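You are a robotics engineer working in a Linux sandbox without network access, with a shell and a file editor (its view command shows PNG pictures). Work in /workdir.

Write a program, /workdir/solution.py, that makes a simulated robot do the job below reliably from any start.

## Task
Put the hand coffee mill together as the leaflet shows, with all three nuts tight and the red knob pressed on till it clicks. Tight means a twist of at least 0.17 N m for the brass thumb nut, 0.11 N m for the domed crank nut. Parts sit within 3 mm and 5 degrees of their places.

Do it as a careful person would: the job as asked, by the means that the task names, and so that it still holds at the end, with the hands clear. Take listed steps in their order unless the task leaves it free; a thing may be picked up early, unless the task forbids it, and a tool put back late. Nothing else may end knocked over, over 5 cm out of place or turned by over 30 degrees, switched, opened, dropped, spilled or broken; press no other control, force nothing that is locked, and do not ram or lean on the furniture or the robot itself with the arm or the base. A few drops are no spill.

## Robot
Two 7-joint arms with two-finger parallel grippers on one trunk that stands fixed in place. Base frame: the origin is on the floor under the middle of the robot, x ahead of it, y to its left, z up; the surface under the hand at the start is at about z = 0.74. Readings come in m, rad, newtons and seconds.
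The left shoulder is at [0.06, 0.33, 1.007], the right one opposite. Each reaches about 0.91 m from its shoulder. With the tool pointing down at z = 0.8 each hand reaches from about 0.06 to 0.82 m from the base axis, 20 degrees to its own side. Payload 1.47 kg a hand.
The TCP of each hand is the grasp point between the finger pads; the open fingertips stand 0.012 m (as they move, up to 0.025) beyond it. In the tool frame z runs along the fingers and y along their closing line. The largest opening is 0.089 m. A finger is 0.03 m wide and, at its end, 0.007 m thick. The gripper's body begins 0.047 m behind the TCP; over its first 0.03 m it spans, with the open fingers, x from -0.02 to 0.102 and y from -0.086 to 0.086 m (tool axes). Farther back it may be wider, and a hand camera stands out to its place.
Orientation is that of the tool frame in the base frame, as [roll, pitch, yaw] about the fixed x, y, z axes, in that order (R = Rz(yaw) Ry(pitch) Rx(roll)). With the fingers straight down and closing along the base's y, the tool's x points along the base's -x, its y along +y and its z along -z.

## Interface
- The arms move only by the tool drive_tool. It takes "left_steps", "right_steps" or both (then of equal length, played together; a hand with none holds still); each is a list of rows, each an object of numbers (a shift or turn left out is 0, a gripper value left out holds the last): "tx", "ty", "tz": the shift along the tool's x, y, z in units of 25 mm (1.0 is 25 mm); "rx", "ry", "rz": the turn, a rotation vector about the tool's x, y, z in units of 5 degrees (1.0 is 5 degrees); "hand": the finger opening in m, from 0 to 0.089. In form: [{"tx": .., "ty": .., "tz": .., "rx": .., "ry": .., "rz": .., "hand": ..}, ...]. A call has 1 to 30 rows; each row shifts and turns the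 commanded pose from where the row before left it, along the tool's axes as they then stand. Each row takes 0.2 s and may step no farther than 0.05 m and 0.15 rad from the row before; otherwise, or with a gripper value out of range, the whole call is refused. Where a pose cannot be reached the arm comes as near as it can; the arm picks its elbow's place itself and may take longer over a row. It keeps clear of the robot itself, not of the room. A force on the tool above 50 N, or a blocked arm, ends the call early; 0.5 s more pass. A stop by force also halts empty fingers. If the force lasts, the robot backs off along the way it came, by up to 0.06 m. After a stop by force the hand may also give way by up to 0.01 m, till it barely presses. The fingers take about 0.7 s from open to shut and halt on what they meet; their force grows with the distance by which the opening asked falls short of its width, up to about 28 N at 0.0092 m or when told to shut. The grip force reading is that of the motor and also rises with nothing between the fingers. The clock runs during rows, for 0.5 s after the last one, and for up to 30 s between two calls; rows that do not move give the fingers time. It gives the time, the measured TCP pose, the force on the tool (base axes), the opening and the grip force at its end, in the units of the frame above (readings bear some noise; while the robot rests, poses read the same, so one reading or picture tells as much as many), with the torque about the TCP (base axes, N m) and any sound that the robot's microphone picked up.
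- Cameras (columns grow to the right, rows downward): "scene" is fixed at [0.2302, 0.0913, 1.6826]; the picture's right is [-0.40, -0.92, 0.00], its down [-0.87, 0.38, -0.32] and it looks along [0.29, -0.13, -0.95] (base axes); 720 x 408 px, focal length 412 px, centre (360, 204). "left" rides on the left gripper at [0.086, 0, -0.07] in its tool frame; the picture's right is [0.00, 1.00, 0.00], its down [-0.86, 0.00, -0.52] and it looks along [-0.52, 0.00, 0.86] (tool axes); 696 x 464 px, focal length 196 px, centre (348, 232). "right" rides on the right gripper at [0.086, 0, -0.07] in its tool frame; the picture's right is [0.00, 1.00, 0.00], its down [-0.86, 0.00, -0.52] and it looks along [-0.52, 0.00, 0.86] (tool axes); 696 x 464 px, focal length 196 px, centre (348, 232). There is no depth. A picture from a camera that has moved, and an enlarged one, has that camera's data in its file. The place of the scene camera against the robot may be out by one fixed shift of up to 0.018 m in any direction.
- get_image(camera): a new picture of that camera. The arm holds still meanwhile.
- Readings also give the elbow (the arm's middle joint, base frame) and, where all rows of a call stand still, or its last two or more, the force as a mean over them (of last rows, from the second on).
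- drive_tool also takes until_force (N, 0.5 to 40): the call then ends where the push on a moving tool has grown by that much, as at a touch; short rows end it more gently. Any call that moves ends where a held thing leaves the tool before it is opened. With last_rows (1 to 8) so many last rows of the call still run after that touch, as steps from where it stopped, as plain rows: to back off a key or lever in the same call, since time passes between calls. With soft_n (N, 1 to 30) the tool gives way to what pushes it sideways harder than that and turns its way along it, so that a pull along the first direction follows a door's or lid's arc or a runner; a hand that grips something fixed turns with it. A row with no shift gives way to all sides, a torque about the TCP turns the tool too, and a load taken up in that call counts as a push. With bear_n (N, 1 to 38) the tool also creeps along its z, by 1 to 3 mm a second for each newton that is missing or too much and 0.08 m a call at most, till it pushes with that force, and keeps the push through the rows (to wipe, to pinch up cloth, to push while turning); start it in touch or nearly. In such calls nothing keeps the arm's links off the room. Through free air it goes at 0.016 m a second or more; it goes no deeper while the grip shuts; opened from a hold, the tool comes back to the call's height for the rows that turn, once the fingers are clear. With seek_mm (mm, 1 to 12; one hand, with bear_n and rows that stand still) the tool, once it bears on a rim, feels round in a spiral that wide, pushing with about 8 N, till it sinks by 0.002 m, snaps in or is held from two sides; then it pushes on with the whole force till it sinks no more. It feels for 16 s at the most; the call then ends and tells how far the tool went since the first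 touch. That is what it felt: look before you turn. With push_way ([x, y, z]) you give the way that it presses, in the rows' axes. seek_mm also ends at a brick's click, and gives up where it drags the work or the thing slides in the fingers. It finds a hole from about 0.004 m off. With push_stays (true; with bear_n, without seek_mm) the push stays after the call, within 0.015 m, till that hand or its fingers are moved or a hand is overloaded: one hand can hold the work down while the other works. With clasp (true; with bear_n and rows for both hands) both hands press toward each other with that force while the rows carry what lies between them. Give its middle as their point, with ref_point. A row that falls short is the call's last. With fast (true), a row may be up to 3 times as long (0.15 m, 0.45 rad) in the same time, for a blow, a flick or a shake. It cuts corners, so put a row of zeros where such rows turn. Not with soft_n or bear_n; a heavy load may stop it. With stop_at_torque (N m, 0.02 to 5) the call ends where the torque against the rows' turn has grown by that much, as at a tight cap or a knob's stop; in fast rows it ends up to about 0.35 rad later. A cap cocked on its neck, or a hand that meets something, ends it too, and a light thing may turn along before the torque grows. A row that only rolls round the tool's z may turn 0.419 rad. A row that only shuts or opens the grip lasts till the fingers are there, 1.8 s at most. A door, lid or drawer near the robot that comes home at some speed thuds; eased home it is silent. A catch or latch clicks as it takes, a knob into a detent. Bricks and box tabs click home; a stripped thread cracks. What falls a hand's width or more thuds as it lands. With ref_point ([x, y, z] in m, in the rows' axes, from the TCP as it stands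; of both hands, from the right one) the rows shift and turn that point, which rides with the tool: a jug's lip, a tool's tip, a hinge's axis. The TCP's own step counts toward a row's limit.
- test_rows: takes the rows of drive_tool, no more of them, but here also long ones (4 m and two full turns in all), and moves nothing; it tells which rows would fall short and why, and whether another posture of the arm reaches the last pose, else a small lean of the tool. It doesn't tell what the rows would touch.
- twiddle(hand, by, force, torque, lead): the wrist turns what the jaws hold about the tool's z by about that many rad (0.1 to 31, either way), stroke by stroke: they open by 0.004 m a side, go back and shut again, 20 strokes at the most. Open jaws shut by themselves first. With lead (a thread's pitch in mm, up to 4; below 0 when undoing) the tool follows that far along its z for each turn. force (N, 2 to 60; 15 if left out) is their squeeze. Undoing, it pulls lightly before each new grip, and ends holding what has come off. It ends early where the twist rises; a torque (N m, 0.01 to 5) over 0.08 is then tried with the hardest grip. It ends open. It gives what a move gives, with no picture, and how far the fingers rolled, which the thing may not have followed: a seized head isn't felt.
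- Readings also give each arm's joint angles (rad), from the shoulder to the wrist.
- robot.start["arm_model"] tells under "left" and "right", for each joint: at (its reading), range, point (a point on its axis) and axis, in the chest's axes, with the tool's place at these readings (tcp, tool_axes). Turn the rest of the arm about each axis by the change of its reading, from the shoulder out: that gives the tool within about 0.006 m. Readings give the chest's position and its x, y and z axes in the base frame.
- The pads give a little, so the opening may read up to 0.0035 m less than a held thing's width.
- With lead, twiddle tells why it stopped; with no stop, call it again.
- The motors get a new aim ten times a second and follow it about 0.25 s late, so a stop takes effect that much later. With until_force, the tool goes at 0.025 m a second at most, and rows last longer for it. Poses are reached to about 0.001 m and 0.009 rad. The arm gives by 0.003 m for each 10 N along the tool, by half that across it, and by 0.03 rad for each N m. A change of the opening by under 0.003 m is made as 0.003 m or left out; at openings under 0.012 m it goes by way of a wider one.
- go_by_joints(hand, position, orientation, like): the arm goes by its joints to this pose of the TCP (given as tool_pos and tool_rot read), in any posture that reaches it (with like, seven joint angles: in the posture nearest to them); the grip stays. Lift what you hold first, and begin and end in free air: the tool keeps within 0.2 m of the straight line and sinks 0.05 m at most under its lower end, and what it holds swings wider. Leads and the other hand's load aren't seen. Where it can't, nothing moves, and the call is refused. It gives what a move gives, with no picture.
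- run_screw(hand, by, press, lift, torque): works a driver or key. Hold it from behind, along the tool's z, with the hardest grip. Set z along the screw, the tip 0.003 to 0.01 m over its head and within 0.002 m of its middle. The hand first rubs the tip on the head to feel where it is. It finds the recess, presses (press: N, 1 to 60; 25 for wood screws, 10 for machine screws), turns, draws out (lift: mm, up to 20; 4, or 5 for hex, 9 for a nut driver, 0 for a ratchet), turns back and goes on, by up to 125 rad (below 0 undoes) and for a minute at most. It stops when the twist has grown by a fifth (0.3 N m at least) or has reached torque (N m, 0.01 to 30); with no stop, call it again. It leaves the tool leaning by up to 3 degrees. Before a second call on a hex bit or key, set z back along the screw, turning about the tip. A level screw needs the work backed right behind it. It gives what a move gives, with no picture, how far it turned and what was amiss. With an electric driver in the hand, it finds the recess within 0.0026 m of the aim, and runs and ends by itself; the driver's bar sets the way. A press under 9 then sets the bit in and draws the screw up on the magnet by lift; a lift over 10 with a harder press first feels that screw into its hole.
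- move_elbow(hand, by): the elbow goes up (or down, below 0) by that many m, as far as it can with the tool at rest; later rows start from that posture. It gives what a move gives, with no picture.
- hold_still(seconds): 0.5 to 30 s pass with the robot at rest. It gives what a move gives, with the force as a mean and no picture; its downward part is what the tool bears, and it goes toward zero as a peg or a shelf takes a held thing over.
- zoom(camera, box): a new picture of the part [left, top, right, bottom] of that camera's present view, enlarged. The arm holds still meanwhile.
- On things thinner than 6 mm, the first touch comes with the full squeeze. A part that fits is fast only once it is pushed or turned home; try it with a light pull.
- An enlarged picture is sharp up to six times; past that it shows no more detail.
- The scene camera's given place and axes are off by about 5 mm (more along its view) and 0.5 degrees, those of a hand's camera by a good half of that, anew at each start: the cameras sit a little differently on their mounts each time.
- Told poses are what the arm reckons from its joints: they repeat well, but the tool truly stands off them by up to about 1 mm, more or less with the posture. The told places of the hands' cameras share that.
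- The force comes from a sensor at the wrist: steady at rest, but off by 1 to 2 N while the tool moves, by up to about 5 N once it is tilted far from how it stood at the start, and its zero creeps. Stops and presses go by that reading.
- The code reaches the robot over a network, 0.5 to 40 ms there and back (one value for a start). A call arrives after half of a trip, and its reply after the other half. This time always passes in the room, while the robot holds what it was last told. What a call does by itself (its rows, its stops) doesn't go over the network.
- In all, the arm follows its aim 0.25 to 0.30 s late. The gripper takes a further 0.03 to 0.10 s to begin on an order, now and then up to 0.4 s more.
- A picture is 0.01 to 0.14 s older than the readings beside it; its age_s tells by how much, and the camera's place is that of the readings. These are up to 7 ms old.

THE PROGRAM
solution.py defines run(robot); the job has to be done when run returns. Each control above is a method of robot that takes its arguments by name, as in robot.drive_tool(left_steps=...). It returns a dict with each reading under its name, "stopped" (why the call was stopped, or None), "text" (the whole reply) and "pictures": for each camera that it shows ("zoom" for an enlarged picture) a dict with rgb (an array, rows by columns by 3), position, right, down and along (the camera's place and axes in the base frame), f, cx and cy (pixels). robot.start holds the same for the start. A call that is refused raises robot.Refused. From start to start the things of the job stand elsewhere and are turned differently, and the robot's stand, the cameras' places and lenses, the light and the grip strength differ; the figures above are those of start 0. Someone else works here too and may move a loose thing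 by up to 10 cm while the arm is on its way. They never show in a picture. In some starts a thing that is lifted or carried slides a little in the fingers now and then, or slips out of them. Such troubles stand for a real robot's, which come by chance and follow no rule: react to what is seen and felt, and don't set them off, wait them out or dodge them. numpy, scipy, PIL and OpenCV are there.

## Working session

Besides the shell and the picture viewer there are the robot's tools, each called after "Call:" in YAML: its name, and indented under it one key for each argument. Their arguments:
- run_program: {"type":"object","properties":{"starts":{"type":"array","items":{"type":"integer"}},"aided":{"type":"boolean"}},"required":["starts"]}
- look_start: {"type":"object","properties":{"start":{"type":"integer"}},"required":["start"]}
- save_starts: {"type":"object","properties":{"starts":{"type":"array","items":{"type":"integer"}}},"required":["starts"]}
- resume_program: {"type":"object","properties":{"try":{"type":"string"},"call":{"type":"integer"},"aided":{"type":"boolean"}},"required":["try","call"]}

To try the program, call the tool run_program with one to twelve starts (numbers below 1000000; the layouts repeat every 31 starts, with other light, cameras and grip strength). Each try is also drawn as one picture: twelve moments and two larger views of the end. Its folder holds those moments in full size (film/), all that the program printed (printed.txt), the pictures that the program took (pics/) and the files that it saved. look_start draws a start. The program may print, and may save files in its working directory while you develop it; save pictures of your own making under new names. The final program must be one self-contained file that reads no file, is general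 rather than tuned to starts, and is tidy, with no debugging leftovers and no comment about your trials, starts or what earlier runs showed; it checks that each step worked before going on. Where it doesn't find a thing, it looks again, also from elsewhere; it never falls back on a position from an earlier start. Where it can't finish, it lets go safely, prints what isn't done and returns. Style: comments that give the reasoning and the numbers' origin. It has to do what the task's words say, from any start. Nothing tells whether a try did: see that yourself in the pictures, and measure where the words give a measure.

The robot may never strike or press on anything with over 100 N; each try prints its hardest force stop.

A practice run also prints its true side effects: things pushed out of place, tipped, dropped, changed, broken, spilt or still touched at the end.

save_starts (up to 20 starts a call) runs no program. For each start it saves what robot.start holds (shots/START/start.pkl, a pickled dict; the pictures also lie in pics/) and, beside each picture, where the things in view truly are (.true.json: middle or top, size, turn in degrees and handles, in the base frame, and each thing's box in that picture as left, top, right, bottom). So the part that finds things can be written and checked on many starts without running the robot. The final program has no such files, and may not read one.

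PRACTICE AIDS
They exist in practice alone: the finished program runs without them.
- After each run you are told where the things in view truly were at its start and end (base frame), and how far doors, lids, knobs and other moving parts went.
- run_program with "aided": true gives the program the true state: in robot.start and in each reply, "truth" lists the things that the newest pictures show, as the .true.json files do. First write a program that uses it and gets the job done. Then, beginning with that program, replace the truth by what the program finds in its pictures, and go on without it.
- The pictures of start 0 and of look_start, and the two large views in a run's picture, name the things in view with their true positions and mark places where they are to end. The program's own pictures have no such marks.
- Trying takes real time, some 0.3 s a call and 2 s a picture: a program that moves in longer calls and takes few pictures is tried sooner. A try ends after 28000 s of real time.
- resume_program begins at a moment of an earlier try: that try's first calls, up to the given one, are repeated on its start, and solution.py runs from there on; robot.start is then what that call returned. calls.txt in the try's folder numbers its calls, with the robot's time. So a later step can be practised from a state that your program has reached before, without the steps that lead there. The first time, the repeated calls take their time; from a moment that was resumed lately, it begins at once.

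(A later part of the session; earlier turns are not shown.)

```bash
cd /workdir/dev; cat p6_hands.py
```

```text
# ---------------------------------------------------------------- moving about and handling parts

HOVER = 60.0                       # the hand looks at a part from this far above its grip
LEANS = deg([30, 42, 18, 52, 6, 60])       # at 30 degrees the camera looks straight down
# Against a lying part's own axis. With the first ones the hand is about level once the part stands.
LEANS_LYING = deg([80, 90, 70, 100, 110, -60, 130, -90, 60, 45, -45, -30, 150, 165, 180, -150, -135, -120])
SURE = 0.3                         # share of a shape's edges that must show; bare bench gives half of that


def level_frame(across):
    """Level axes square to and along `across`, and up."""
    across = unit(across * [1, 1, 0])
    return np.array([np.cross(across, UP), across, UP]).T


class Hands:
    """Both arms and what is known of the bench. One arm works while the other is parked or helps."""

    def __init__(self, robot):
        self.robot = robot
        self.arms = [Arm(robot, side, robot.start) for side in ("left", "right")]
        self.mill = self.room = None       # the mill's frame now, and as it was first seen
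        self.parts, self.busy, self.helper = [], None, None

    def other(self, arm):
        return self.arms[arm is self.arms[0]]

    def solids(self, arm, *but):
        """All that is in this arm's way, the other arm included."""
        other = self.other(arm)
        if other is self.helper:
            solids = [solid.at(other.tool) for solid in hand_solids(other.width)]
            solids += [Solid(p - LINK, p + LINK, rounded=True) for p in link_points(other, other.q[None])[0, 13::3]]
        else:
            solids = [Solid((-100, -150, 980), (440, 150, 1680), frame=Pose([0, 410 * other.sign, 0]))]
        return solids + self.things(*but)

    def things(self, *but):
        """All that stands on the bench."""
        if self.mill is None:
            return []
        solids = [solid.at(self.room) for solid in FITTINGS] + [solid.at(self.mill) for solid in MILL_HULL]
        return solids + [solid for part in self.parts if part not in but for solid in part.solids()]

    def park(self, arm):
        self.busy = arm
        self.travel(arm, Pose([310, 400 * arm.sign, 1070], attitude(0, deg(15))))
        self.busy = None

    def travel(self, arm, goal, near=None):
        """Swings the arm to the goal, by way of higher poses where the direct way is not free."""
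        if self.busy not in (None, arm):
            self.park(self.busy)
        self.busy = arm
        q, merit = arm.solve([goal], [near]) if near is not None else (None, [0])
        if merit[0] == 0:
            q, merit = arm.postures([goal])
        if merit[0] == 0:
            raise Trouble(f"the {arm.side} arm cannot reach {goal.p.round()}")
        solids = self.solids(arm, arm.load) + [Solid((0, -900, 0), (1200, 900, BENCH))]
        load = arm.held.outward(arm.load.kind.skin) if arm.load else None

        def retreats(pose, q):
            back = UP + 0.3 * unit((arm.points[0] - pose.p) * [1, 1, 0])
            poses = [pose + rise * back for rise in (50, 110, 180, 260)]
            angles, merits = arm.solve(poses, [q] * len(poses))
            return [(pose, q)] + [(a, b) for a, b, merit in zip(poses, angles, merits) if merit > 0]

        def free(a, b):
            room = clearance(arm, np.linspace(a, b, int(np.abs(a - b).max() / 0.04) + 2), arm.width, solids, load)
            return room.min() > min(15, room[0] - 1, room[-1] - 1)

        out, home = retreats(arm.tool, arm.q), retreats(goal, q[0])
        middle = Pose([450, 150 * arm.sign, 1060], attitude(0, deg(30)))
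        pairs = sorted(np.ndindex(len(out), len(home)), key=sum)
        for detour in ([], [(middle, arm.postures([middle])[0][0])]):
            for i, j in pairs:
                way = [out[i]] * (i > 0) + detour + [home[j]] * (j > 0) + [home[0]]
                postures = [arm.q] + [angles for _, angles in way]
                if all(map(free, postures, postures[1:])):
                    for pose, angles in way:
                        arm.swing(pose, angles)
                    return
        raise Trouble(f"the {arm.side} arm has no free way to {goal.p.round()}")

    def best(self, poses, width, way, *but, arms=None, extra=0):
        """The arm, pose and joint angles that suit best among the poses; the arm at work is preferred."""
        options = []
        for arm in arms or self.arms:
            cost, q = rate(arm, poses, width, self.solids(arm, *but), way)
            k = (cost + extra).argmin()
            options.append((cost[k] + 3 * (arm is not self.busy), arm, poses[k], q[k]))
        cost, *choice = min(options, key=lambda option: option[0])
        if np.isinf(cost):
            raise Trouble(f"no hand has room at {poses[0].p.round()}")
        return choice

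    def plan(self, part, goals, way):
        """The best way to take the part to one of the goals: arm, hold, the part's pose, joint angles.

        None if no hold serves both for picking it up and for putting it there.
        """
        kind, starts, best, least = part.kind, part.kind.alike(part.pose), None, np.inf
        for rank, lean in enumerate(LEANS_LYING if part.lying else LEANS):
            holds = [hold for hold in part.holds(lean)             # the camera has to stay above the fingertips
                     if min(((pose @ hold).R @ CAMERA.p)[2] for pose in (part.pose, goals[0])) > 15]
            for arm in self.arms if holds else ():
                solids = self.solids(arm, part)
                up, q = rate(arm, [pose @ hold for hold in holds for pose in starts], kind.opening, solids, HOVER * UP)
                up, q = up.reshape(len(holds), -1), q.reshape(len(holds), -1, 7)
                for i in np.flatnonzero(np.isfinite(up).any(1)):
                    down = rate(arm, [goal @ holds[i] for goal in goals], kind.opening, solids, way)[0]
                    cost = up[i].min() + down.min() + 0.7 * rank
                    if cost < least:
                        best, least = (arm, holds[i], starts[up[i].argmin()], q[i, up[i].argmin()]), cost
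            if least < 7 + 3 * rank:
                break
        log("plan", kind.name, round(least, 1), best and (best[0].side, round(np.degrees(np.arccos(-best[1].R[2, 2]))), round(np.degrees((best[2] @ best[1]).yaw))))  # DEV
        return best

    def examine(self, arm, part, pose):
        """A close look at where the part should be: the picture, the pose that fits best, and its support."""
        kind = part.kind
        view = arm.look(pose.outward(kind.middle), kind.radius + 15)
        widths = [9, 9, 0, 0, 0, 0.2 * (kind.folds <= 2 or abs(pose.R[2, 2]) < 0.98)]
        found, support = fit([view], kind.shape, pose, widths, search=10, pivot=kind.middle)
        log("look", kind.name, found.p, found.p - pose.p, round(np.degrees(spin_of(found.R @ pose.R.T)[2]), 1), "sup %.2f colour %.2f" % (support, likeness(view, kind, found))); show("look", view, (kind.shape, found))  # DEV
        return view, found, support

    def pick(self, part, arm, hold, pose, q):
        """Looks at the part from close by, takes it and lifts it."""
        kind = part.kind
        self.travel(arm, pose @ hold + HOVER * UP, q)
        arm.grip(kind.opening)
        view, pose, support = self.examine(arm, part, pose)
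        part.lost = True                   # until the fingers have it
        if support < SURE or likeness(view, kind, pose) < 0.1:
            raise Trouble(f"the {kind.name} is not where it was")
        if kind is thumb_nut and not part.lying and fit([view], DOMED_NUT, pose, [2, 2, 0, 0, 0, 0], search=2)[1] > support + 0.05:
            twin = next(other for other in self.parts if other.kind is domed_nut)
            part.pose, part.lost, twin.pose, twin.lost = twin.pose, twin.lost, pose, False      # from afar the two look alike
            raise Trouble("this is the domed nut, not a thumb nut")
        part.pose = pose
        arm.move(pose @ hold + (HOVER - 10) * UP)
        arm.move(pose @ hold, step=5, until_force=6)
        if arm.tool.p[2] > (pose @ hold).p[2] + 2:
            raise Trouble(f"the fingers met something above the {kind.name}")
        _, again, support = self.examine(arm, part, pose)
        if support < 0.7 * SURE or np.linalg.norm(again.p - pose.p) > 5:      # the fingers hide some of it now
            raise Trouble(f"the {kind.name} has moved")
        arm.grip(0)
        if not -4.5 < arm.width - kind.width < 2.5:
            arm.grip(kind.opening)
            raise Trouble(f"the fingers did not close on the {kind.name}")
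        part.lost, arm.load, arm.held = False, part, arm.tool.inverse() @ pose
        arm.held.p[1] -= arm.held.outward(np.array([*kind.spot, kind.floor + 6]))[1]      # the fingers centre it
        on_spindle = np.linalg.norm((pose.p - self.mill.p)[:2]) < 15
        arm.move(arm.aim + max(HOVER, on_spindle * (BENCH + SPINDLE_TIP + 10 - pose.p[2])) * UP, step=12)
        self.gauge(arm, arm.look((arm.tool @ arm.held).outward(kind.middle), kind.radius + 12))
        return arm

    def gauge(self, arm, view):
        """Measures how the load sits in the fingers; between the pads it may have slid, tipped or rolled."""
        kind, guess, frame = arm.load.kind, arm.tool @ arm.held, level_frame(arm.tool.R[:, 1])
        pivot, rolls = np.array([*kind.spot, kind.floor + 6]), (0, -0.04, 0.04, -0.08, 0.08)[:5 if kind.folds <= 2 else 1]
        tipped = [guess.turned(frame @ [0, tip, roll], guess.outward(pivot)) for tip in (0, -0.08, 0.08, -0.17, 0.17) for roll in rolls]
        slid = [pose for _, pose in slide_search(view, kind.shape, tipped, frame.T[[0, 2]], 8)[:3]]
        fits = [fit([view], kind.shape, pose, [2, 0.4, 1.2, 0.005, 0.035, 0.04 * (kind.folds <= 2)], frame=frame, pivot=pivot)
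                for pose in [guess] + slid]
        # A slide is believed only if it explains the picture clearly better.
        pose, support = max(fits, key=lambda result: result[1] + 0.07 * (result is fits[0]))
        log("gauge", kind.name, (pose.p - guess.p) @ frame, spin_of(pose.R @ guess.R.T) @ frame * 1000, "sup", np.array([s for _, s in fits]), "SLID" * (pose is not fits[0][0])); show("held", view, (kind.shape, pose))  # DEV
        if support < SURE:
            raise Trouble(f"the {kind.name} sits badly in the fingers")
        arm.held = arm.tool.inverse() @ pose

    def choose(self, arm, goals, way):
        """The goal that suits best for the load as it is held, and the joint angles before it."""
        _, tool, q = self.best([goal @ arm.held.inverse() for goal in goals], arm.load.kind.opening, way, arm.load, arms=[arm])
        return tool @ arm.held, q

    def insert(self, arm, goal, way, slack=2.0):
        """Feels the load along `way` backward into the goal, till it is within `slack` of it.

        Where it catches on a rim, it is lifted off and tried a little to each side. Pushes stay
        light, since the mill slides on the bench at about 5 N.
        """
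        tool, out, across = goal @ arm.held.inverse(), unit(way), np.linalg.svd(way[None])[2][1:]
        sides = [r * heading(a)[:2] @ across for r, n in ((0, 2), (0.8, 6), (1.7, 8)) for a in np.arange(n) * 2 * np.pi / n]
        least, k = np.inf, 0
        while k < len(sides):
            beside = tool + sides[k]
            if k:
                arm.move(beside + ((arm.aim.p - tool.p) @ out + 1.5) * out)
            arm.move(beside - 4 * out, step=2, until_force=5 if k else 3)
            short = (arm.tool.p - tool.p) @ out
            log("insert", arm.load.kind.name, k, sides[k], "short %.1f" % short, arm.force - arm.idle_force)  # DEV
            if short < slack:
                return
            if short < least - 3:          # it has got further: feel on round this place
                tool, least, k = beside, short, 0
            k += 1
        arm.move(tool + way, step=4, until_force=8)
        raise Trouble(f"the {arm.load.kind.name} does not go in")

    def release(self, arm, away):
        part, arm.load = arm.load, None
        part.pose = arm.tool @ arm.held
        arm.grip(part.kind.opening)
        arm.move(arm.aim + away, step=15)

    def stroke(self, part, seat):
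        """The arm, hold, tool bearings (in turning order) and first joint angles for turning a nut."""
        kind, bearings, best, most = part.kind, deg(np.arange(160, -161, -8)), None, -np.inf
        for arm in [self.other(self.helper)] if self.helper else self.arms:
            for lean in deg([30, 20, 40, 50, 60]):
                hold = kind.hold(0, lean)
                cost, q = rate(arm, [Pose(seat, yawed(b)) @ hold for b in bearings], kind.opening,
                               self.solids(arm, part), 25 * UP)
                for first in range(len(bearings) - 3):
                    last = first
                    # A stroke ends where the posture would jump, and at 15 rows.
                    while last + 1 < len(bearings) and last < first + 15 and np.abs(q[last + 1] - q[last]).max() < 0.4:
                        last += 1
                        worst = cost[first:last + 1].max()
                        worth = np.sqrt(last - first) * 3 - worst + (arm is self.busy) - abs(lean - deg(30)) * 3
                        if last - first >= 3 and worth > most:
                            best, most = (arm, hold, bearings[first:last + 1], q[first]), worth
        if best is None:
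            raise Trouble(f"no arm has room to turn the {kind.name}")
        log("stroke", best[0].side, np.degrees(np.arccos(-best[1].R[2, 2])).round(), np.degrees(best[2][[0, -1]]), round(most, 1))  # DEV
        return best
```

```bash
cd /workdir/dev; cat p7_bench.py
```

```text
# ---------------------------------------------------------------- keeping track of the bench

SMALL_PARTS = [drawer, ring, hopper, thumb_nut, thumb_nut, bush, cover, collar, crank, domed_nut, knob]
WIDE = [174, 40, 522, 302]         # the part of a hand's picture that looks down and is not hidden by the hand
ALL_ROUND = deg(np.arange(0, 360, 45))
DRAWER_WAY = Solid((-195, -58, 10), (-HALF_BOX, 58, 60))      # room for drawer and fingers before the slot


class Bench(Hands):
    """Finds the mill and the parts, and fetches parts from among the others."""

    def vantage(self, eye, arm=None):
        """Brings a camera to `eye`, looking straight down. Gives its arm, or None if none gets there."""
        bearings = deg([0, -15, 15, -30, 30, -50, 50])
        poses = [Pose(eye - R @ CAMERA.p, R) for R in (attitude(b, deg(30)) for b in bearings)]
        try:
            arm, pose, q = self.best(poses, WIDE_OPEN, 0 * UP, arms=arm and [arm], extra=np.abs(bearings))
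        except Trouble:
            return None
        self.travel(arm, pose, q)
        return arm

    def calibrate(self, arm):
        """Finds how the arm's camera sits, first by its own fingers and then by parallax on the mill."""
        best = 0
        for x, y in ((430, 60), (400, -20), (460, 140)):      # other places give other backgrounds
            self.travel(arm, Pose([x, y * arm.sign, 1000], attitude(0, deg(35))))
            views = []
            for width in (16, WIDE_OPEN):
                arm.grip(width)
                views.append(arm.picture([203, 230, 493, 423]))
            camera, support = camera_from_fingers(views)
            log("camera", arm.side, camera.p, spin_of(CAMERA.R.T @ camera.R) * 1000, "sup %.2f" % support)  # DEV
            if support > best:
                arm.camera, best = camera, support
            if best > 0.55:
                break
        if self.mill is None:
            self.find_mill(arm)
        lid = np.mgrid[-55:56:6, -55:56:6, LID:LID + 1].reshape(3, -1).T
        tools, sights, tints = [], [], []
        for x, y, z in ((-90, -70, 300), (-50, 40, 165), (0, -40, 165), (0, 70, 300)):
            if self.vantage(self.mill.outward([x, y * arm.sign, LID + z]), arm):
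                view = arm.look(self.mill.outward(LID * UP), 70)
                pose, support = fit([view], BOX, self.mill, [5, 5, 5, 0, 0, 0.03], search=9, pivot=LID * UP, first=2.5)
                log("parallax", pose.p, "sup %.2f" % support); show("par", view, (BOX, pose))  # DEV
                if support > SURE:
                    tools.append(view.tool)
                    sights.append(view.eye.inward(pose.outward(LID * UP)))
                    tints.append(view.tint(pose.outward(lid[np.hypot(lid[:, 0], lid[:, 1]) > 28])))
        if len(sights) < 3:
            self.mill = None
            raise Trouble("the mill was not seen well enough")
        arm.camera, error = camera_from_parallax(arm.camera, tools, sights)
        arm.wood = tints[0]
        log("camera", arm.camera.p, spin_of(CAMERA.R.T @ arm.camera.R) * 1000, "error %.2f" % error)  # DEV
        place = np.mean([(tool @ arm.camera).outward(sight) for tool, sight in zip(tools, sights)], 0)
        self.mill = Pose([*place[:2], BENCH], self.mill.R)

    def stack(self):
        """The shape of the mill as far as it is put together, without what is hidden or free to turn."""
        fitted = [part for part in self.parts if part.seat]
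        left_out = (ring, crank, knob) if any(part.kind is hopper for part in fitted) else ()
        return BOX + [Moved(piece, part.seat) for part in fitted if part.kind not in left_out for piece in part.kind.shape]

    def move_mill(self, pose):
        self.mill = pose
        for part in self.parts:
            if part.seat:
                part.pose = pose @ part.seat

    def settle(self, part, seat):
        """Notes that the part is fitted."""
        part.seat, part.pose, part.lost = seat, self.mill @ seat, False

    def find_mill(self, arm):
        """Looks for the mill from high above, across the bench."""
        kind = Kind("mill", self.stack(), WOOD, MILL_HULL)
        for x, y in ((560, -35), (560, -200), (560, 130), (400, -35), (680, -35)):
            if self.vantage([x, y, BENCH + 410], arm):
                view = arm.picture(WIDE)
                show("wide", view)  # DEV
                # The drawer's slot faces the robot, and the box looks alike from all four sides.
                for _, (match, pose) in zip(range(3), Chart(view).matches(kind, kind.stances[0], deg(35))):
                    close = arm.look(pose.outward(LID * UP), 80)
                    pose, support = fit([close], kind.shape, pose, [5, 5, 0, 0, 0, 0.05], search=6, first=2.5)
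                    log("mill?", pose.p, round(np.degrees(pose.yaw), 1), "match %.2f sup %.2f" % (match, support)); show("mill", close, (kind.shape, pose))  # DEV
                    if support > SURE + 0.05:
                        self.room = self.room or pose
                        return self.move_mill(pose)
        raise Trouble("the mill is not to be seen")

    def locate(self, view):
        """Measures the mill anew, as it slides a little whenever it is worked on."""
        pose, support = fit([view], self.stack(), self.mill, [3, 3, 0, 0, 0, 0.02], search=6)
        log("mill", pose.p, pose.p - self.mill.p, round(np.degrees(pose.yaw), 1), "sup %.2f" % support); show("mill", view, (self.stack(), pose))  # DEV
        if support < SURE:
            raise Trouble("the mill is not where it was")
        self.move_mill(pose)

    def vacancy(self, *but):
        """A test of whether a point is within this job's part of the bench, and not inside a known thing."""
        solids = self.things(*but)

        def vacant(point):
            x, y, _ = self.room.inward(point)
            return -480 < x < 260 and abs(y) < 440 and min(solid.distance(point) for solid in solids) > 5
        return vacant

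    def survey(self):
        """Calibrates each arm and lets it look over its side of the bench."""
        self.busy, self.parts, sightings = self.busy or self.arms[0], [], []
        kinds = SMALL_PARTS + [rest]
        for arm in self.arms[::-1]:
            self.calibrate(arm)
            for x, y in ((-30, 220), (-290, 130)):
                if self.vantage(self.mill.outward([x, y * arm.sign, 340]), arm):
                    chart = Chart(arm.picture(WIDE))
                    show("survey", chart.view)  # DEV
                    vacant = self.vacancy()
                    for kind in dict.fromkeys(kinds):
                        sightings += chart.sightings(kind, kind.stances[0], lambda p: vacant(np.r_[p[:2], BENCH + 5]))
        self.parts = [Part(kind, pose or self.mill, lost=not pose) for kind, pose in zip(kinds, assign(sightings, kinds))]
        # The spindle shows little from above; it stands in its rest, whose base is 12 mm thick.
        stand = self.parts[-1]
        self.parts.append(Part(spindle, stand.pose + 12 * UP, stand.lost))
        self.search_all()

    def inspect(self, part, point):
        """Looks from two sides at what lies round `point`, and takes it for the part if that fits in some stance."""
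        kind, views, fits = part.kind, [], []
        sides = sorted((150 * heading(deg(a)) for a in (180, 125, 235, 90, 270)), key=lambda side: side @ (self.mill.p - point))
        for side in [0] + sides:
            arm = self.vantage(point + side + 240 * UP) or self.vantage(point + side + 320 * UP)
            if arm:
                views.append(arm.look(point, kind.radius + 30))
            if len(views) == 2:
                break
        else:
            return False
        sight = unit(views[0].eye.p - point)
        depth = np.array([sight, unit(np.cross(sight, views[1].eye.p - point))])
        for stance in kind.stances:
            level = abs(stance.R[2, 2]) > 0.99
            yaws = [0] if level and kind.folds > 2 else np.arange(0, 2 * np.pi, 3 / kind.radius)
            poses = [Pose(point, yawed(yaw) @ stance.R) @ Pose(-kind.middle) for yaw in yaws]
            ranked = [pose for _, pose in slide_search(views[0], kind.shape, poses, np.eye(3)[:2], 12)]
            # One picture often swaps a part's ends, so the best pose that faces the other way is tried too.
            for pose in ranked[:1] + [pose for pose in ranked if np.trace(pose.R @ ranked[0].R.T) < 0][:1]:
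                pose = slide_search(views[1], kind.shape, [pose], depth, 20)[0][1]
                cocked = 0.05 * (stance.tilt < 0.1)                # an upright part may rest on a rim
                widths = [3, 3, 3, cocked, cocked if level else 0.15, 0.1 * (len(yaws) > 1)]
                frame = np.eye(3) if level else level_frame(np.cross(UP, pose.R[:, 2]))
                fits.append(fit(views, kind.shape, pose, widths, frame=frame, pivot=kind.middle, first=2))
        pose, support = max(fits, key=lambda result: result[1])
        colour = max(likeness(view, kind, pose) for view in views)
        log("inspect", kind.name, pose.outward(kind.middle), "tilt %.0f sup %.2f colour %.2f" % (np.degrees(pose.tilt), support, colour), *["%.0f:%.2f" % (np.degrees(p.tilt), s) for p, s in fits]); [show("insp", view, (kind.shape, pose)) for view in views]  # DEV
        middle = pose.outward(kind.middle)
        taken = any(np.linalg.norm(other.middle - middle) < 8 for other in self.parts if other.kind.tint == kind.tint and not other.lost)
        if support > SURE + 0.1 and colour > 0.3 and not taken:
            part.pose, part.lost = pose, False
        return not part.lost

    def search(self, part):
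        """Looks for a lost part, first round where it was last and then all over the bench and the mill."""
        kind, tried = part.kind, []
        stand = next(other for other in self.parts if other.kind is rest)
        vacant = self.vacancy(*[stand] * (kind is spindle))
        on_mill = lambda p: np.abs(self.mill.inward(p)[:2]).max() < HALF_BOX and vacant(p + 8 * UP)
        places = [self.room.outward([x, y, 0]) for x in (-300, -130, 40) for y in (-230, 0, 230)]
        places.sort(key=lambda place: np.linalg.norm(place - part.middle))
        for k, place in enumerate([part.middle] + places):
            eye = np.array([min(place[0], self.room.p[0] + 40), place[1], BENCH + 330])
            arm = self.vantage(eye) or self.vantage(eye + [-40, 0, 70])
            if arm is None:
                continue
            arm.grip(WIDE_OPEN)
            view, sightings = arm.picture(WIDE), []
            show("search", view)  # DEV
            bench, mill = Chart(view), Chart(view, self.mill.p)
            for stance in kind.stances:
                if not 0.2 < abs(stance.R[2, 2]) < 0.95:           # stances in between look enough like these
                    sightings += bench.sightings(kind, stance, lambda p: vacant(p + 8 * UP))
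                    for height in (LID, 140, 170) if np.linalg.norm((eye - self.mill.p)[:2]) < 200 else ():
                        sightings += mill.sightings(kind, stance + height * UP, on_mill)
            if kind is spindle:
                sightings += [(score, kind, pose + 12 * UP) for score, _, pose in bench.sightings(rest, rest.stances[0], vacant)]
            sightings.sort(key=lambda sighting: -sighting[0])
            log("search", kind.name, *["%.2f %s" % (s, p.outward(kind.middle).round()) for s, _, p in sightings[:4]])  # DEV
            points = [pose.outward(kind.middle) for score, _, pose in sightings[:6] if score > 0.3]
            for point in points + [part.middle] * (k == 0):
                if all(np.linalg.norm(point - other) > 12 for other in tried):
                    tried.append(point)
                    if self.inspect(part, point):
                        if kind is spindle and abs(part.pose.p[2] - BENCH - 12) < 6 and not part.lying:
                            stand.pose, stand.lost = part.pose - 12 * UP, False
                        return
        raise Trouble(f"the {kind.name} is not to be seen")

    def search_all(self):
        for part in self.parts:
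            if part.lost and part.kind is not rest:
                self.search(part)

    def spots(self, part, yaws=ALL_ROUND, tilt=None):
        """Poses on clear places of the bench, with the part at one of these yaws and as it lies now, or at `tilt`."""
        kind, R = part.kind, yawed(-part.pose.yaw) @ part.pose.R
        if tilt is not None:
            R = spin(unit(np.cross(UP, R[:, 2])) * (tilt - part.pose.tilt)) @ R
        stance = kind.resting(R)
        grid = self.room.outward(np.mgrid[-380:-119:15, -240:241:15, 12:13].reshape(3, -1).T)
        room = np.min([solid.distance(grid) for solid in self.things(part) + [DRAWER_WAY.at(self.mill)]], 0)
        room -= np.linalg.norm(stance.outward(kind.skin)[:, :2], axis=1).max()
        worth, poses = np.minimum(room, 55) - 0.03 * np.linalg.norm(grid - [450, 0, BENCH], axis=1), []
        for _ in range(3):
            k = worth.argmax()
            if room[k] > 12:
                poses += [Pose([*grid[k, :2], 0], yawed(yaw)) @ stance for yaw in yaws]
            worth[np.linalg.norm(grid - grid[k], axis=1) < 80] = -np.inf
        return poses

    def set_down(self, arm, goals):
        goal, q = self.choose(arm, goals, HOVER * UP)
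        tool = goal @ arm.held.inverse()
        self.travel(arm, tool + HOVER * UP, q)
        arm.move(tool + 10 * UP, step=5, until_force=5)
        if not arm.stopped:
            arm.move(tool - 15 * UP, step=2, until_force=3)
        part = arm.load
        self.release(arm, HOVER * UP)
        part.pose = goal
        part.lost = goal.tilt > 0.1        # it may tip or roll

    def set_aside(self, part, yaws=ALL_ROUND):
        """Moves the part to a clear place, if the fingers can get at it."""
        goals = self.spots(part, yaws)
        plan = goals and self.plan(part, goals, HOVER * UP)
        if plan:
            self.set_down(self.pick(part, *plan), goals)
        return bool(plan)

    def stand_up(self, part):
        """Tips a fallen part toward upright, as far as the hand can lean over the bench: by about 90 degrees.

        Let go at a small tilt, it drops onto its base; from upside down it first goes onto its side.
        """
        for tilt in deg([0, 15, 30, 90, 105]):
            if not 0.5 < part.pose.tilt - tilt < 1.7:
                continue
            # On its side it may drop the last bit, so that the fingers need no room under it.
            goals = [goal + 10 * (tilt > 1) * UP for goal in self.spots(part, tilt=tilt)]
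            plan = goals and self.plan(part, goals, HOVER * UP)
            if plan:
                self.set_down(self.pick(part, *plan), goals)
                part.lost = True
                return True
        return False

    def loose(self):
        return [part for part in self.parts if part.kind is not rest and not part.seat and not part.lost]

    def fetch(self, part, goals, way):
        """Picks the part up so that it can go to one of the goals, and gives the arm that has it.

        If no hold serves, the part is first stood up, or moved and turned; if it is hemmed in,
        a neighbour is moved. Only the knob's seat leaves room for a level hand.
        """
        for _ in range(8):
            self.search_all()
            plan = (part.kind is knob or not part.lying) and self.plan(part, goals, way)
            if plan:
                return self.pick(part, *plan)
            if part.lying and part.pose.tilt > 2 * (part.kind is knob) and self.stand_up(part):
                continue
            if self.set_aside(part, ALL_ROUND if part.kind.folds > 2 or part.lying else goals[0].yaw + deg([0, -45, 45])):
                continue
            near = sorted((other for other in self.loose() if other is not part),
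                          key=lambda other: np.linalg.norm(other.middle - part.middle))
            if not any(map(self.set_aside, near[:3])):
                break
        raise Trouble(f"the fingers cannot get at the {part.kind.name}")
```

```bash
cd /workdir/dev; cat p8_job.py; cat dbg.py truth.py
```

```text
# ---------------------------------------------------------------- the job

CRANK_YAW = deg(-90)               # the leaflet shows the crank toward the right
PIN = np.array([CRANK_LENGTH, 0, 10])      # where the knob sits on the crank


class Job(Bench):
    """The steps of the leaflet. Each may be called again after a trouble, and then goes on where it was."""

    def part(self, kind, number=0):
        return [part for part in self.parts if part.kind is kind][number]

    def enter_drawer(self):
        """Leads the drawer into its slot by its front."""
        part, out = self.part(drawer), -self.mill.R[:, 0]
        x, y, z = self.mill.inward(part.pose.outward([TRAY, 0, 0]))
        if x > -HALF_BOX and abs(y) < 6 and abs(z - PLATE) < 6 and not part.lying:      # it was let go in the slot
            return
        for other in self.loose():
            if other is not part and DRAWER_WAY.at(self.mill).distance(other.pose.outward(other.kind.skin)).min() < 0:
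                self.set_aside(other)
        # The fingers stay 24 mm clear of the box; 72 mm further out the tray's end is clear of it too.
        seat = Pose([-HALF_BOX - 24, 0, PLATE + 1.5])
        arm = self.fetch(part, [self.mill @ seat], 72 * out + 5 * UP)
        self.travel(arm, self.mill @ seat @ arm.held.inverse() + 72 * out + 90 * UP)
        view = arm.look(self.mill.outward([-60, 0, 90]), 95)
        self.gauge(arm, view)
        self.locate(view)
        before = self.mill @ seat @ arm.held.inverse() + 72 * out
        arm.move(before + 70 * UP)
        arm.move(before + 8 * UP, step=5, until_force=4)
        arm.move(before - 12 * UP, step=1.5, until_force=2)       # the plate tells the height
        rise = arm.tool.p[2] - before.p[2] + 1.2
        log("plate", rise)  # DEV
        if not arm.stopped or abs(rise) > 8:
            raise Trouble("the drawer did not come down on the plate")
        arm.move(before + rise * UP)
        self.insert(arm, self.mill @ seat + rise * UP, 72 * out, slack=20)
        arm.move(arm.aim - 4 * UP, step=1, until_force=2)
        self.release(arm, 45 * out)

    def push_drawer(self):
        """Pushes the drawer's front, 8 mm thick, against the box, with the fingers astride its knob."""
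        part, out, R = self.part(drawer), -self.mill.R[:, 0], attitude(self.mill.yaw, deg(30))
        corner = R @ [15.5, 0, tip_reach(34) + 1]                 # the fingers' foremost edge
        home = Pose(self.mill.outward([-HALF_BOX - 8, 0, PLATE + 22]) - corner, R)
        gap = -HALF_BOX - self.mill.inward(part.pose.p)[0]
        arm, start, q = self.best([home + (gap + 32) * out], 34, HOVER * UP, part)
        if np.linalg.norm(arm.aim.p - start.p) > 50 or np.abs(arm.aim.R - R).max() > 0.5:
            self.travel(arm, start + HOVER * UP, q)
        arm.grip(34)
        arm.move(start, step=5, until_force=4)
        for force in (2.5, 4.5):
            arm.move(home - 6 * out, step=2, until_force=force)
            front = arm.tool.p + corner
            if (arm.tool.p - home.p) @ out < 1:
                break
        arm.move(arm.aim + 20 * out)
        arm.move(arm.aim + 90 * UP)
        self.locate(arm.look(self.mill.outward([-20, 0, 70]), 85))
        gap = -HALF_BOX - 8 - self.mill.inward(front)[0]
        log("drawer", self.mill.inward(front))  # DEV
        if gap > 1.5:
            part.pose = self.mill @ Pose([-HALF_BOX - gap, 0, PLATE])
            raise Trouble("the drawer is not home")
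        self.settle(part, Pose([-HALF_BOX, 0, PLATE]))

    def sits(self, part, seat):
        """Whether the part is known to be on this seat; one that slips may drop right onto it."""
        gap, folds = (self.mill @ seat).inverse() @ part.pose, part.kind.folds
        if not part.lost and np.linalg.norm(gap.p) < 2.8 and gap.tilt < deg(5) and abs(wrap(gap.yaw, 2 * np.pi / folds)) < deg(8):
            self.settle(part, self.mill.inverse() @ part.pose if folds == 1 else seat)
        return bool(part.seat)

    def put(self, part, seat, depth):
        """Lowers a part onto its seat (in the mill's frame); it meets the mill `depth` above that."""
        if part.seat or self.sits(part, seat):
            return
        kind, rise = part.kind, depth + 9
        arm = self.fetch(part, kind.alike(self.mill @ seat), rise * UP)
        goal, q = self.choose(arm, kind.alike(self.mill @ seat), rise * UP)
        seat, tool = self.mill.inverse() @ goal, goal @ arm.held.inverse()
        # From a little way back, one picture shows both part and seat, so the camera's errors cancel.
        back = level_frame(tool.R[:, 1])[:, 0] * -(kind.width / 2 + 25)
        self.travel(arm, tool + (rise + 8) * UP - back, q)
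        view = arm.look((arm.tool @ arm.held).p + back / 2, 55)
        self.gauge(arm, view)
        view.screens = [solid.at(arm.tool @ arm.held) for solid in kind.hull]
        self.locate(view)
        goal = self.mill @ seat
        arm.move(goal @ arm.held.inverse() + rise * UP)
        try:
            arm.move(goal @ arm.held.inverse() + (depth + 3) * UP, step=4, until_force=5)
            self.insert(arm, goal, rise * UP)
        finally:
            if part.lost:                  # it slipped right above its seat, so the search begins there
                part.pose = goal
        self.release(arm, (rise + 10) * UP)
        view = arm.look(goal.outward(kind.middle), kind.radius + 20)
        pose, support = fit([view], kind.shape, goal, [2, 2, 2, 0, 0, 0.02])
        log("after", kind.name, pose.p - goal.p, "sup %.2f" % support); show("after", view, (kind.shape, pose))  # DEV
        if support < SURE:
            part.pose, part.lost = goal, True
            raise Trouble(f"the {kind.name} is not on its seat")
        self.settle(part, seat)

    def screw(self, part, low, torque, rub):
        """Turns a nut down until its underside is at `low` (mill's frame) and it bears the torque.

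        Beside the hopper the wrist can turn only part of a circle. So between gripped strokes, which
        feel for the torque, the open fingers spin the nut: each in turn rubs along its side,
        with the hand shifted by `rub`.
        """
        kind, seat, seen = part.kind, self.mill.outward(low) + 2 * UP, [part.pose]
        arm, hold, bearings, q = self.stroke(part, seat)
        at = lambda bearing: Pose(seat, yawed(bearing)) @ hold

        def centre(search):
            """Follows the nut, as the mill creeps under the strokes."""
            view = arm.look(seen[-1].outward(kind.middle), 25)
            pose, support = fit([view], kind.shape, seen[-1], [2, 2, 2, 0, 0, 0], search=search)
            log("nut", self.mill.inward(pose.p), "sup %.2f" % support); show("nut", view, (kind.shape, pose))  # DEV
            if support > SURE:
                seen.append(pose)
                seat[:2] = pose.p[:2]

        self.travel(arm, at(bearings[0]) + 25 * UP, q)
        arm.grip(kind.opening)
        centre(4)
        arm.move(at(bearings[0]), step=4, until_force=5)
        ahead, aside = heading(bearings[0]), heading(bearings[0] + np.pi / 2)
        cycle = [(3, 1), (-5, 1), (-13, 1), (-13, 0), (-13, -1), (-5, -1), (3, -1), (11, -1), (11, 0), (11, 1)]
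        stops = 0
        for _ in range(30):
            arm.drive([at(bearing) for bearing in bearings], hand=0, stop_at_torque=torque)
            stops = stops + 1 if "torque grew" in (arm.stopped or "") else 0
            reached = np.argmin([np.linalg.norm(at(bearing).R - arm.aim.R) for bearing in bearings])
            arm.grip(30)
            arm.drive([at(bearing) for bearing in bearings[reached::-1]])
            if stops == 3:                 # the first stop may come from a knock
                break
            centre(0)
            if not stops:
                arm.drive([at(bearings[0]) + 11 * ahead + rub * k * aside for k in (0, 1)])
                arm.drive([at(bearings[0]) + a * ahead + rub * k * aside for a, k in cycle * 3])
                arm.drive([at(bearings[0]) + a * ahead for a in (11, 0)])
        arm.grip(kind.opening)
        arm.move(arm.aim + 40 * UP, step=10)
        # A camera overhead tells a height to about 3 mm; a nut that jams at once stays 6 to 9 mm up.
        if stops < 3 or min(pose.p[2] for pose in seen) > BENCH + low[2] + 4.5:
            raise Trouble(f"the {kind.name} does not get tight")
        self.settle(part, Pose(low))
        self.move_mill(self.mill + (seat - part.pose.p) * [1, 1, 0])

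    def fit_thumb_nut(self, number):
        # The nut rests on the stud's thread 6 mm above the hopper's ear.
        part, low = self.part(thumb_nut, number), STUDS[number] + (LID + EAR - 1) * UP
        self.put(part, Pose(low + 6 * UP), 7)
        self.screw(part, low, 0.24, 4.5)          # 0.17 N m and a margin for the sensor

    def overlook(self, height):
        """Brings a camera above the spindle, as little above `height` as it can."""
        for extra in (0, 50, 100):
            arm = self.vantage(self.mill.outward((height + extra) * UP))
            if arm:
                return arm
        raise Trouble("no camera gets above the spindle")

    def hexagon_yaw(self):
        """How the spindle's hexagon is turned against the mill, as seen from straight above."""
        arm, top = self.overlook(SPINDLE_TIP + 125), self.mill.outward(HEXAGON_TOP * UP)
        view, corners = arm.look(top, 15), [6 * heading(k * np.pi / 3) for k in range(7)]
        poses = [Pose(top, yawed(yaw)) for yaw in deg(np.arange(0, 60, 3))]
        scores, poses = zip(*slide_search(view, [Lines(*zip(corners, corners[1:]))], poses, np.eye(3)[:2], 4)[:-1])
        # The match has a broad peak, so its mean is taken.
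        yaw = np.angle(np.exp([6j * pose.yaw for pose in poses]) @ np.square(scores - np.min(scores))) / 6
        log("hexagon", np.degrees(yaw), poses[0].p - top, np.array(scores)[::3]); show("hex", view, ([Lines(*zip(corners, corners[1:]))], Pose(poses[0].p, yawed(yaw))))  # DEV
        return yaw - self.mill.yaw

    def fit_crank(self):
        # It goes on a little short of its place; turning the domed nut takes it on to there.
        yaw = CRANK_YAW + deg(8) + (self.hexagon_yaw() - CRANK_YAW - deg(8)) % deg(60)
        self.put(self.part(crank), Pose([0, 0, CRANK_SEAT], yawed(yaw)), 25)

    def crank_yaw(self):
        """Measures the mill and which way its crank points."""
        arm, part = self.overlook(380), self.part(crank)
        view = arm.look(self.mill.outward(150 * UP), 105)
        self.locate(view)
        shape = CRANK_ARM
        if self.part(knob).seat:
            shape = shape + [Moved(piece, Pose(PIN)) for piece in KNOB]
        poses = [self.mill @ Pose([0, 0, CRANK_SEAT], yawed(yaw)) for yaw in deg(np.arange(0, 360, 2))]
        pose, support = fit([view], shape, slide_search(view, shape, poses, np.eye(3)[:2], 2)[0][1], [1, 1, 0, 0, 0, 0.03])
        log("crank at", np.degrees(pose.yaw - self.mill.yaw), self.mill.inward(pose.p), "sup %.2f" % support); show("crank", view, (shape, pose))  # DEV
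        if support < SURE:
            raise Trouble("the crank is not to be seen")
        self.settle(part, self.mill.inverse() @ pose)
        if self.part(knob).seat:
            self.settle(self.part(knob), part.seat @ Pose(PIN))
        return part.seat.yaw

    def block_crank(self):
        """Sets the shut fingers of one hand where the crank's end is to stop, so that the spindle cannot turn."""
        place = self.mill @ Pose([0, 0, CRANK_SEAT], yawed(CRANK_YAW))
        point, way = place.outward([CRANK_LENGTH, -9.55, 3.5]), -70 * place.R[:, 1]
        poses = [Pose(point - 26 * R[:, 2], R) for R in
                 (attitude(self.mill.yaw + deg(bearing), deg(lean)) for lean in (80, 70) for bearing in (10, 0, 20))]
        arm, pose, q = self.best(poses, 0, way, self.part(crank), arms=self.arms[1:], extra=0.5 * np.arange(6))
        self.travel(arm, pose + way, q)
        arm.grip(0)
        arm.move(pose, step=4, until_force=4)
        self.helper, self.busy = arm, None

    def free_crank(self):
        if self.busy:
            self.park(self.busy)
        arm, self.busy, self.helper = self.helper, self.helper, None
        arm.move(arm.aim - 70 * arm.aim.R[:, 2] * [1, 1, 0], step=10)

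    def fit_domed_nut(self):
        part, low = self.part(domed_nut), (CRANK_SEAT + 10.5) * UP
        self.put(part, Pose(low + 9 * UP), 6)
        self.block_crank()
        self.screw(part, low, 0.18, 7)            # 0.11 N m and a margin; the spindle has play
        self.settle(self.part(crank), Pose([0, 0, CRANK_SEAT], yawed(CRANK_YAW)))
        self.free_crank()

    def place_knob(self):
        """Sets the knob on the crank's pin, where it rests about 3 mm above its seat."""
        part, lever = self.part(knob), self.part(crank)
        self.crank_yaw()
        if not part.lost and np.linalg.norm(part.pose.p - lever.pose.outward(PIN)) < 6:      # it slipped onto the pin
            return self.settle(part, lever.seat @ Pose(PIN))
        goals = knob.alike(lever.pose @ Pose(PIN))
        arm = self.fetch(part, goals, 35 * UP)
        goal, q = self.choose(arm, goals, 35 * UP)
        self.travel(arm, goal @ arm.held.inverse() + 35 * UP, q)
        view = arm.look(goal.p + 35 * UP, 45)
        self.gauge(arm, view)
        view.screens = [solid.at(arm.tool @ arm.held) for solid in knob.hull]
        pose, support = fit([view], CRANK_ARM, lever.pose, [2, 2, 0, 0, 0, 0], search=3)
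        log("pin", pose.p - lever.pose.p, "sup %.2f" % support); show("pin", view, (CRANK_ARM, pose))  # DEV
        if support > SURE:                 # the fingers may hide the pin; then the look from above serves
            goal = goal + (pose.p - lever.pose.p)
        arm.move(goal @ arm.held.inverse() + 30 * UP)
        try:
            arm.move(goal @ arm.held.inverse() + 20 * UP, step=4, until_force=4)
            self.insert(arm, goal, 35 * UP, slack=5)
        finally:
            if part.lost:
                part.pose = goal
        self.release(arm, 50 * UP)
        self.settle(part, self.mill.inverse() @ goal)

    def press_knob(self):
        """The knob slides in the grip before it clicks, so the shut fingers press on its top."""
        part = self.part(knob)
        if not part.seat:
            self.place_knob()
        poses = [Pose(part.pose.p + (38 + 26) * UP, attitude(bearing, 0)) for bearing in deg(np.arange(-90, 91, 15))]
        arm, tool, q = self.best(poses, 0, 40 * UP, part)
        self.travel(arm, tool + 40 * UP, q)
        arm.grip(WIDE_OPEN)
        view = arm.look(part.middle, 30)
        pose, support = fit([view], KNOB, Pose(part.pose.p + 3 * UP), [3, 3, 1, 0.03, 0.03, 0], search=6)
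        log("knob", pose.p - part.pose.p, "sup %.2f colour %.2f" % (support, likeness(view, knob, pose))); show("knob", view, (KNOB, pose))  # DEV
        if support < SURE or likeness(view, knob, pose) < 0.1:
            part.seat, part.lost = None, True
            raise Trouble("the knob is not on its pin")
        tool = tool + (pose.outward(38 * UP) - tool.p) * [1, 1, 0]
        arm.grip(0)
        arm.move(tool + 40 * UP)
        arm.move(tool + 8 * UP, step=5, until_force=4)
        arm.move(tool - 8 * UP, step=2, until_force=3)
        for force in (8, 12, 15, 18, 21, 24, 27, 30):             # no harder than it takes, as the mill could tip
            arm.drive([arm.aim] * 8, bear_n=force)
            clicked = "heard: snap" in arm.text
            if clicked:
                break
        arm.move(arm.aim + 40 * UP, step=4)
        if not clicked:
            raise Trouble("the knob did not click")

    def set_crank(self):
        """Turns the crank by its knob to where the leaflet shows it."""
        part = self.part(knob)
        for _ in range(4):
            turn = wrap(CRANK_YAW - self.crank_yaw())
            if abs(turn) < deg(2):
                return
            holds = [pose @ knob.hold(0, deg(30)) + 10 * UP for pose in knob.alike(part.pose)]
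            arm, tool, q = self.best(holds, knob.opening, 40 * UP, part)
            self.travel(arm, tool + 40 * UP, q)
            arm.grip(knob.opening)
            arm.move(tool, step=4, until_force=4)
            arm.grip(0)
            arm.move(tool.turned(np.clip(turn, -0.3, 0.3) * UP, self.mill.p), step=2, until_force=4)
            arm.grip(knob.opening)
            arm.move(arm.aim + 40 * UP, step=10)
        raise Trouble("the crank does not stay at its place")

    def clear_hands(self):
        """Lifts the working hand off the work, takes the helping hand away and puts down what is held."""
        arm = self.busy
        if arm:
            if not arm.load and 4 < arm.width < 80:
                arm.grip(arm.width + 6)
            if arm.tool.p[2] < BENCH + 270:
                arm.move(arm.aim + HOVER * UP, step=5, until_force=10)
        if self.helper:
            self.free_crank()
        if arm and arm.load:
            self.set_down(arm, self.spots(arm.load))

    def recover(self):
        """After a trouble, finds the mill and all lost parts anew."""
        self.clear_hands()
        if self.parts:
            self.find_mill(self.busy or self.arms[1])
            self.search_all()

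    def steps(self):
        put = lambda kind, z, depth, yaw=0: lambda: self.put(self.part(kind), Pose([0, 0, z], yawed(yaw)), depth)
        return [("find the mill and its parts", self.survey),
                ("lead the drawer into its slot", self.enter_drawer),
                ("push the drawer home", self.push_drawer),
                ("put the ring burr in", put(ring, LID - POCKET_DEPTH, 13)),
                ("stand the spindle in", put(spindle, SPINDLE_FOOT, 41)),
                ("put the hopper on", put(hopper, LID, 99, deg(-45))),
                ("tighten the first thumb nut", lambda: self.fit_thumb_nut(0)),
                ("tighten the second thumb nut", lambda: self.fit_thumb_nut(1)),
                ("put the bush on", put(bush, 126, 58)),
                ("put the cover on", put(cover, 135, 49)),
                ("put the collar on", put(collar, 149, 35)),
                ("put the crank on", self.fit_crank),
                ("tighten the domed nut", self.fit_domed_nut),
                ("press the knob on", self.press_knob),
                ("turn the crank to its place", self.set_crank)]


def run(robot):
    job = Job(robot)
    job, first = begin(robot)  # DEV
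    steps = job.steps()
    steps = steps[first:]  # DEV
    troubles = 0
    while steps and troubles < 5:
        name, step = steps[0]
        try:
            if troubles:
                job.recover()
            save(job, len(job.steps()) - len(steps))  # DEV
            step()
            steps, troubles = steps[1:], 0
        except (Trouble, robot.Refused) as trouble:
            print(f"{name}: {trouble}")
            log("TROUBLE", name, trouble)  # DEV
            troubles += 1
    try:
        if steps:
            job.clear_hands()
        if job.busy:
            job.park(job.busy)
    except (Trouble, robot.Refused) as trouble:
        print(f"clearing the hands: {trouble}")
    print("not done: " + "; ".join(name for name, _ in steps) if steps else "the mill is put together")


# ---------------------------------------------------------------- development only
import pickle, time, os
np.set_printoptions(suppress=True, precision=2, linewidth=170)
_LOG = None
_N = [0]
def log(*a):
    global _LOG
    if _LOG is None: _LOG = open('log.txt', 'w')
    print(*a, file=_LOG, flush=True)
def overlay(view, items, gain=1.4):
    im = cv2.convertScaleAbs(view.rgb[..., ::-1], alpha=gain)
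    for k, (shape, pose) in enumerate(items):
        for u in view.project(edges_in(view, shape, pose)[0]):
            cv2.circle(im, (int(u[0] * 16), int(u[1] * 16)), 14, ((0, 255, 0), (255, 0, 255), (255, 255, 0))[k % 3], -1, cv2.LINE_AA, 4)
    return im
def show(tag, view, *items):
    _N[0] += 1
    os.makedirs('ov', exist_ok=True)
    cv2.imwrite(f'ov/{_N[0]:03d}_{tag}.jpg', overlay(view, items), [1, 90])
    d = {k: v for k, v in view.__dict__.items() if k not in ('log', 'tool', 'eye', 'screens')}; d['screens_'] = [(x.half, x.pose.p, x.pose.R, x.rounded) for x in view.screens]
    pickle.dump((d, (view.tool.p, view.tool.R), (view.eye.p, view.eye.R), [(p.p, p.R) for s, p in items]), open(f'ov/{_N[0]:03d}_{tag}.pkl', 'wb'))
def load_view(f):
    d, tool, eye, poses = pickle.load(open(f, 'rb'))
    v = View.__new__(View); v.__dict__.update(d); v.tool = Pose(*tool); v.eye = Pose(*eye); v.screens = [Solid(-h, h, r, Pose(p, R)) for h, p, R, r in d.get('screens_', [])]
    v.log = cv2.GaussianBlur(np.log(v.rgb.astype(np.float32) + 12), (0, 0), 0.9)
    return v, [Pose(*p) for p in poses]
class Spy:
    """counts calls and logs the replies"""
    def __init__(s, robot, n=0): s.r = robot; s.start = s.start0 = robot.start; s.Refused = robot.Refused; s.n = n; s.t0 = time.time(); s.clock = 0; s.seen = []
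    def __getattr__(s, name):
        f = getattr(s.r, name)
        def call(**kw):
            r = f(**kw); s.n += 1; s.last = r
            side = kw.get('hand') or ('left' if 'left_steps' in kw else 'right')
            if 'clock' in r and name not in ('zoom', 'get_image', 'test_rows'):
                s.clock = r['clock']
                extra = [l for l in r['text'].split('\n') if not l.startswith(('left_', 'right_', 'clock', 'chest', 'left joints', 'right joints'))]
                opts = {k: (v if isinstance(v, bool) else np.round(v, 2).tolist()) for k, v in kw.items() if not k.endswith('steps') and k not in ('position', 'orientation', 'like', 'hand')}
                rows = kw.get(side + '_steps', [])
                log(f"   #{s.n} t{r['clock']} {side[0]} {name[:5]} {len(rows)} {opts or ''} p{np.array(r[side + '_tool_pos']) * 1000} F{r[side + '_contact_force']} M{r[side + '_moment']} w{r[side + '_width'] * 1000:.1f}", *[e[:int(os.environ.get('W', 400))].replace('the force on the tool changed by as much as was asked; the commanded pose now lies on the row\'s line, as far along as the tool got', 'TOUCH') for e in extra])
            for t in r.get('truth') or []:
                if t['name'] in NAMES or t['name'] == 'coffee mill box':
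                    c = np.array(t['centre']) * 1000; old = [o for o in s.seen if o[0] == t['name']]
                    o = min(old, key=lambda o: np.linalg.norm(o[1] - c), default=None)
                    if o is None or np.linalg.norm(o[1] - c) > 1.8 or (t['name'] in ('crank arm', 'coffee mill box') and abs(o[2] - t['yaw']) > 1.5):
                        if o is not None and (np.linalg.norm(o[1] - c) < 20 or t['name'] != 'brass thumb nut'): s.seen = [x for x in s.seen if x is not o]
                        s.seen.append((t['name'], c, t['yaw'])); log('   T', t['name'], c, t['yaw'], np.array(t.get('size', [0])) * 1000)
            return r
        return call


NAMES = {'grounds drawer': drawer, 'ring burr': ring, 'burr spindle': spindle, 'bean hopper': hopper, 'white bearing bush': bush, 'wooden hopper cover': cover,
         'brass spacer collar': collar, 'crank arm': crank, 'brass thumb nut': thumb_nut, 'domed crank nut': domed_nut, 'red crank knob': knob}
KINDS = {k.name: k for k in NAMES.values()}
def true_part(t):
    k = NAMES[t['name']]; c = np.array(t['centre']) * 1000; yaw = deg(t['yaw'])
    if k is drawer: yaw += np.pi / 2; return Part(k, Pose([*(c - 30.5 * heading(yaw))[:2], BENCH], yawed(yaw)))
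    if k is crank: return Part(k, Pose([*(c - 38.55 * heading(yaw))[:2], BENCH], yawed(yaw)))
    if k is hopper: yaw += np.pi / 4
    if k is knob: return Part(k, Pose(c + 19 * heading(yaw), yawed(yaw) @ spin([0, -np.pi / 2, 0])))
    return Part(k, Pose([c[0], c[1], BENCH + 12 * (k is spindle)], yawed(yaw)))
def from_truth(job, things):
    job.parts = [true_part(t) for t in things if t['name'] in NAMES]
    b = [t for t in things if t['name'] == 'coffee mill box'][0]
    job.mill = Pose([b['centre'][0] * 1000 + 10, b['centre'][1] * 1000, BENCH])
KINDS[rest.name] = rest
def save(job, step):
    P = lambda p: p and (p.p, p.R)
    ix = lambda a: a and job.arms.index(a)
    d = dict(n=job.robot.n, step=step, start={k: v for k, v in job.robot.start0.items() if k != 'pictures'}, mill=P(job.mill), room=P(job.room),
             parts=[(p.kind.name, P(p.pose), P(p.seat), p.lost) for p in job.parts], busy=ix(job.busy), helper=ix(job.helper),
             arms=[(P(a.camera), a.load and job.parts.index(a.load), P(a.held), P(a.aim), a.wood) for a in job.arms])
    pickle.dump(d, open(f'state_{job.robot.n}.pkl', 'wb')); log('==', job.steps()[step][0], 'call', job.robot.n, 'clock', job.robot.clock, 'real %.0f cpu %.0f' % (time.time() - job.robot.t0, time.process_time()))
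    if LAST is not None and step > LAST: raise SystemExit
def restore(cls, robot, f, now=None):
    d = pickle.load(open(f, 'rb')); P = lambda p: p and Pose(*p)
    spy = Spy(robot, d['n']); now = robot.start; spy.start = spy.start0 = d['start']
    job = cls(spy); job.mill = P(d['mill']); job.room = P(d['room'])
    for name, pose, fitted, lost in d['parts']:
        job.parts.append(Part(KINDS[name], P(pose), lost)); job.parts[-1].seat = P(fitted)
    job.helper = None if d.get('helper') is None else job.arms[d['helper']]
    job.busy = None if d['busy'] is None else job.arms[d['busy']]
    for a, (cam, load, held, aim, wood) in zip(job.arms, d['arms']):
        a.camera = P(cam); a.load = None if load is None else job.parts[load]; a.held = P(held); a.read(now); a.aim = P(aim); a.wood = wood
    return job, d['step']
RESUME = LAST = None
def begin(robot):
    if RESUME:
        import glob
        # several states may be given: the one whose arms stand as the robot's do is taken
        here = np.r_[robot.start['left_tool_pos'], robot.start['right_tool_pos']] * 1000
        fs = [f for r in RESUME.split() for f in glob.glob('/workdir/runs/' + r)]
        f = min(fs, key=lambda f: np.abs(np.concatenate([a[3][0] for a in pickle.load(open(f, 'rb'))['arms']]) - here).sum())
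        return restore(Job, robot, f)
    return Job(Spy(robot)), 0
```

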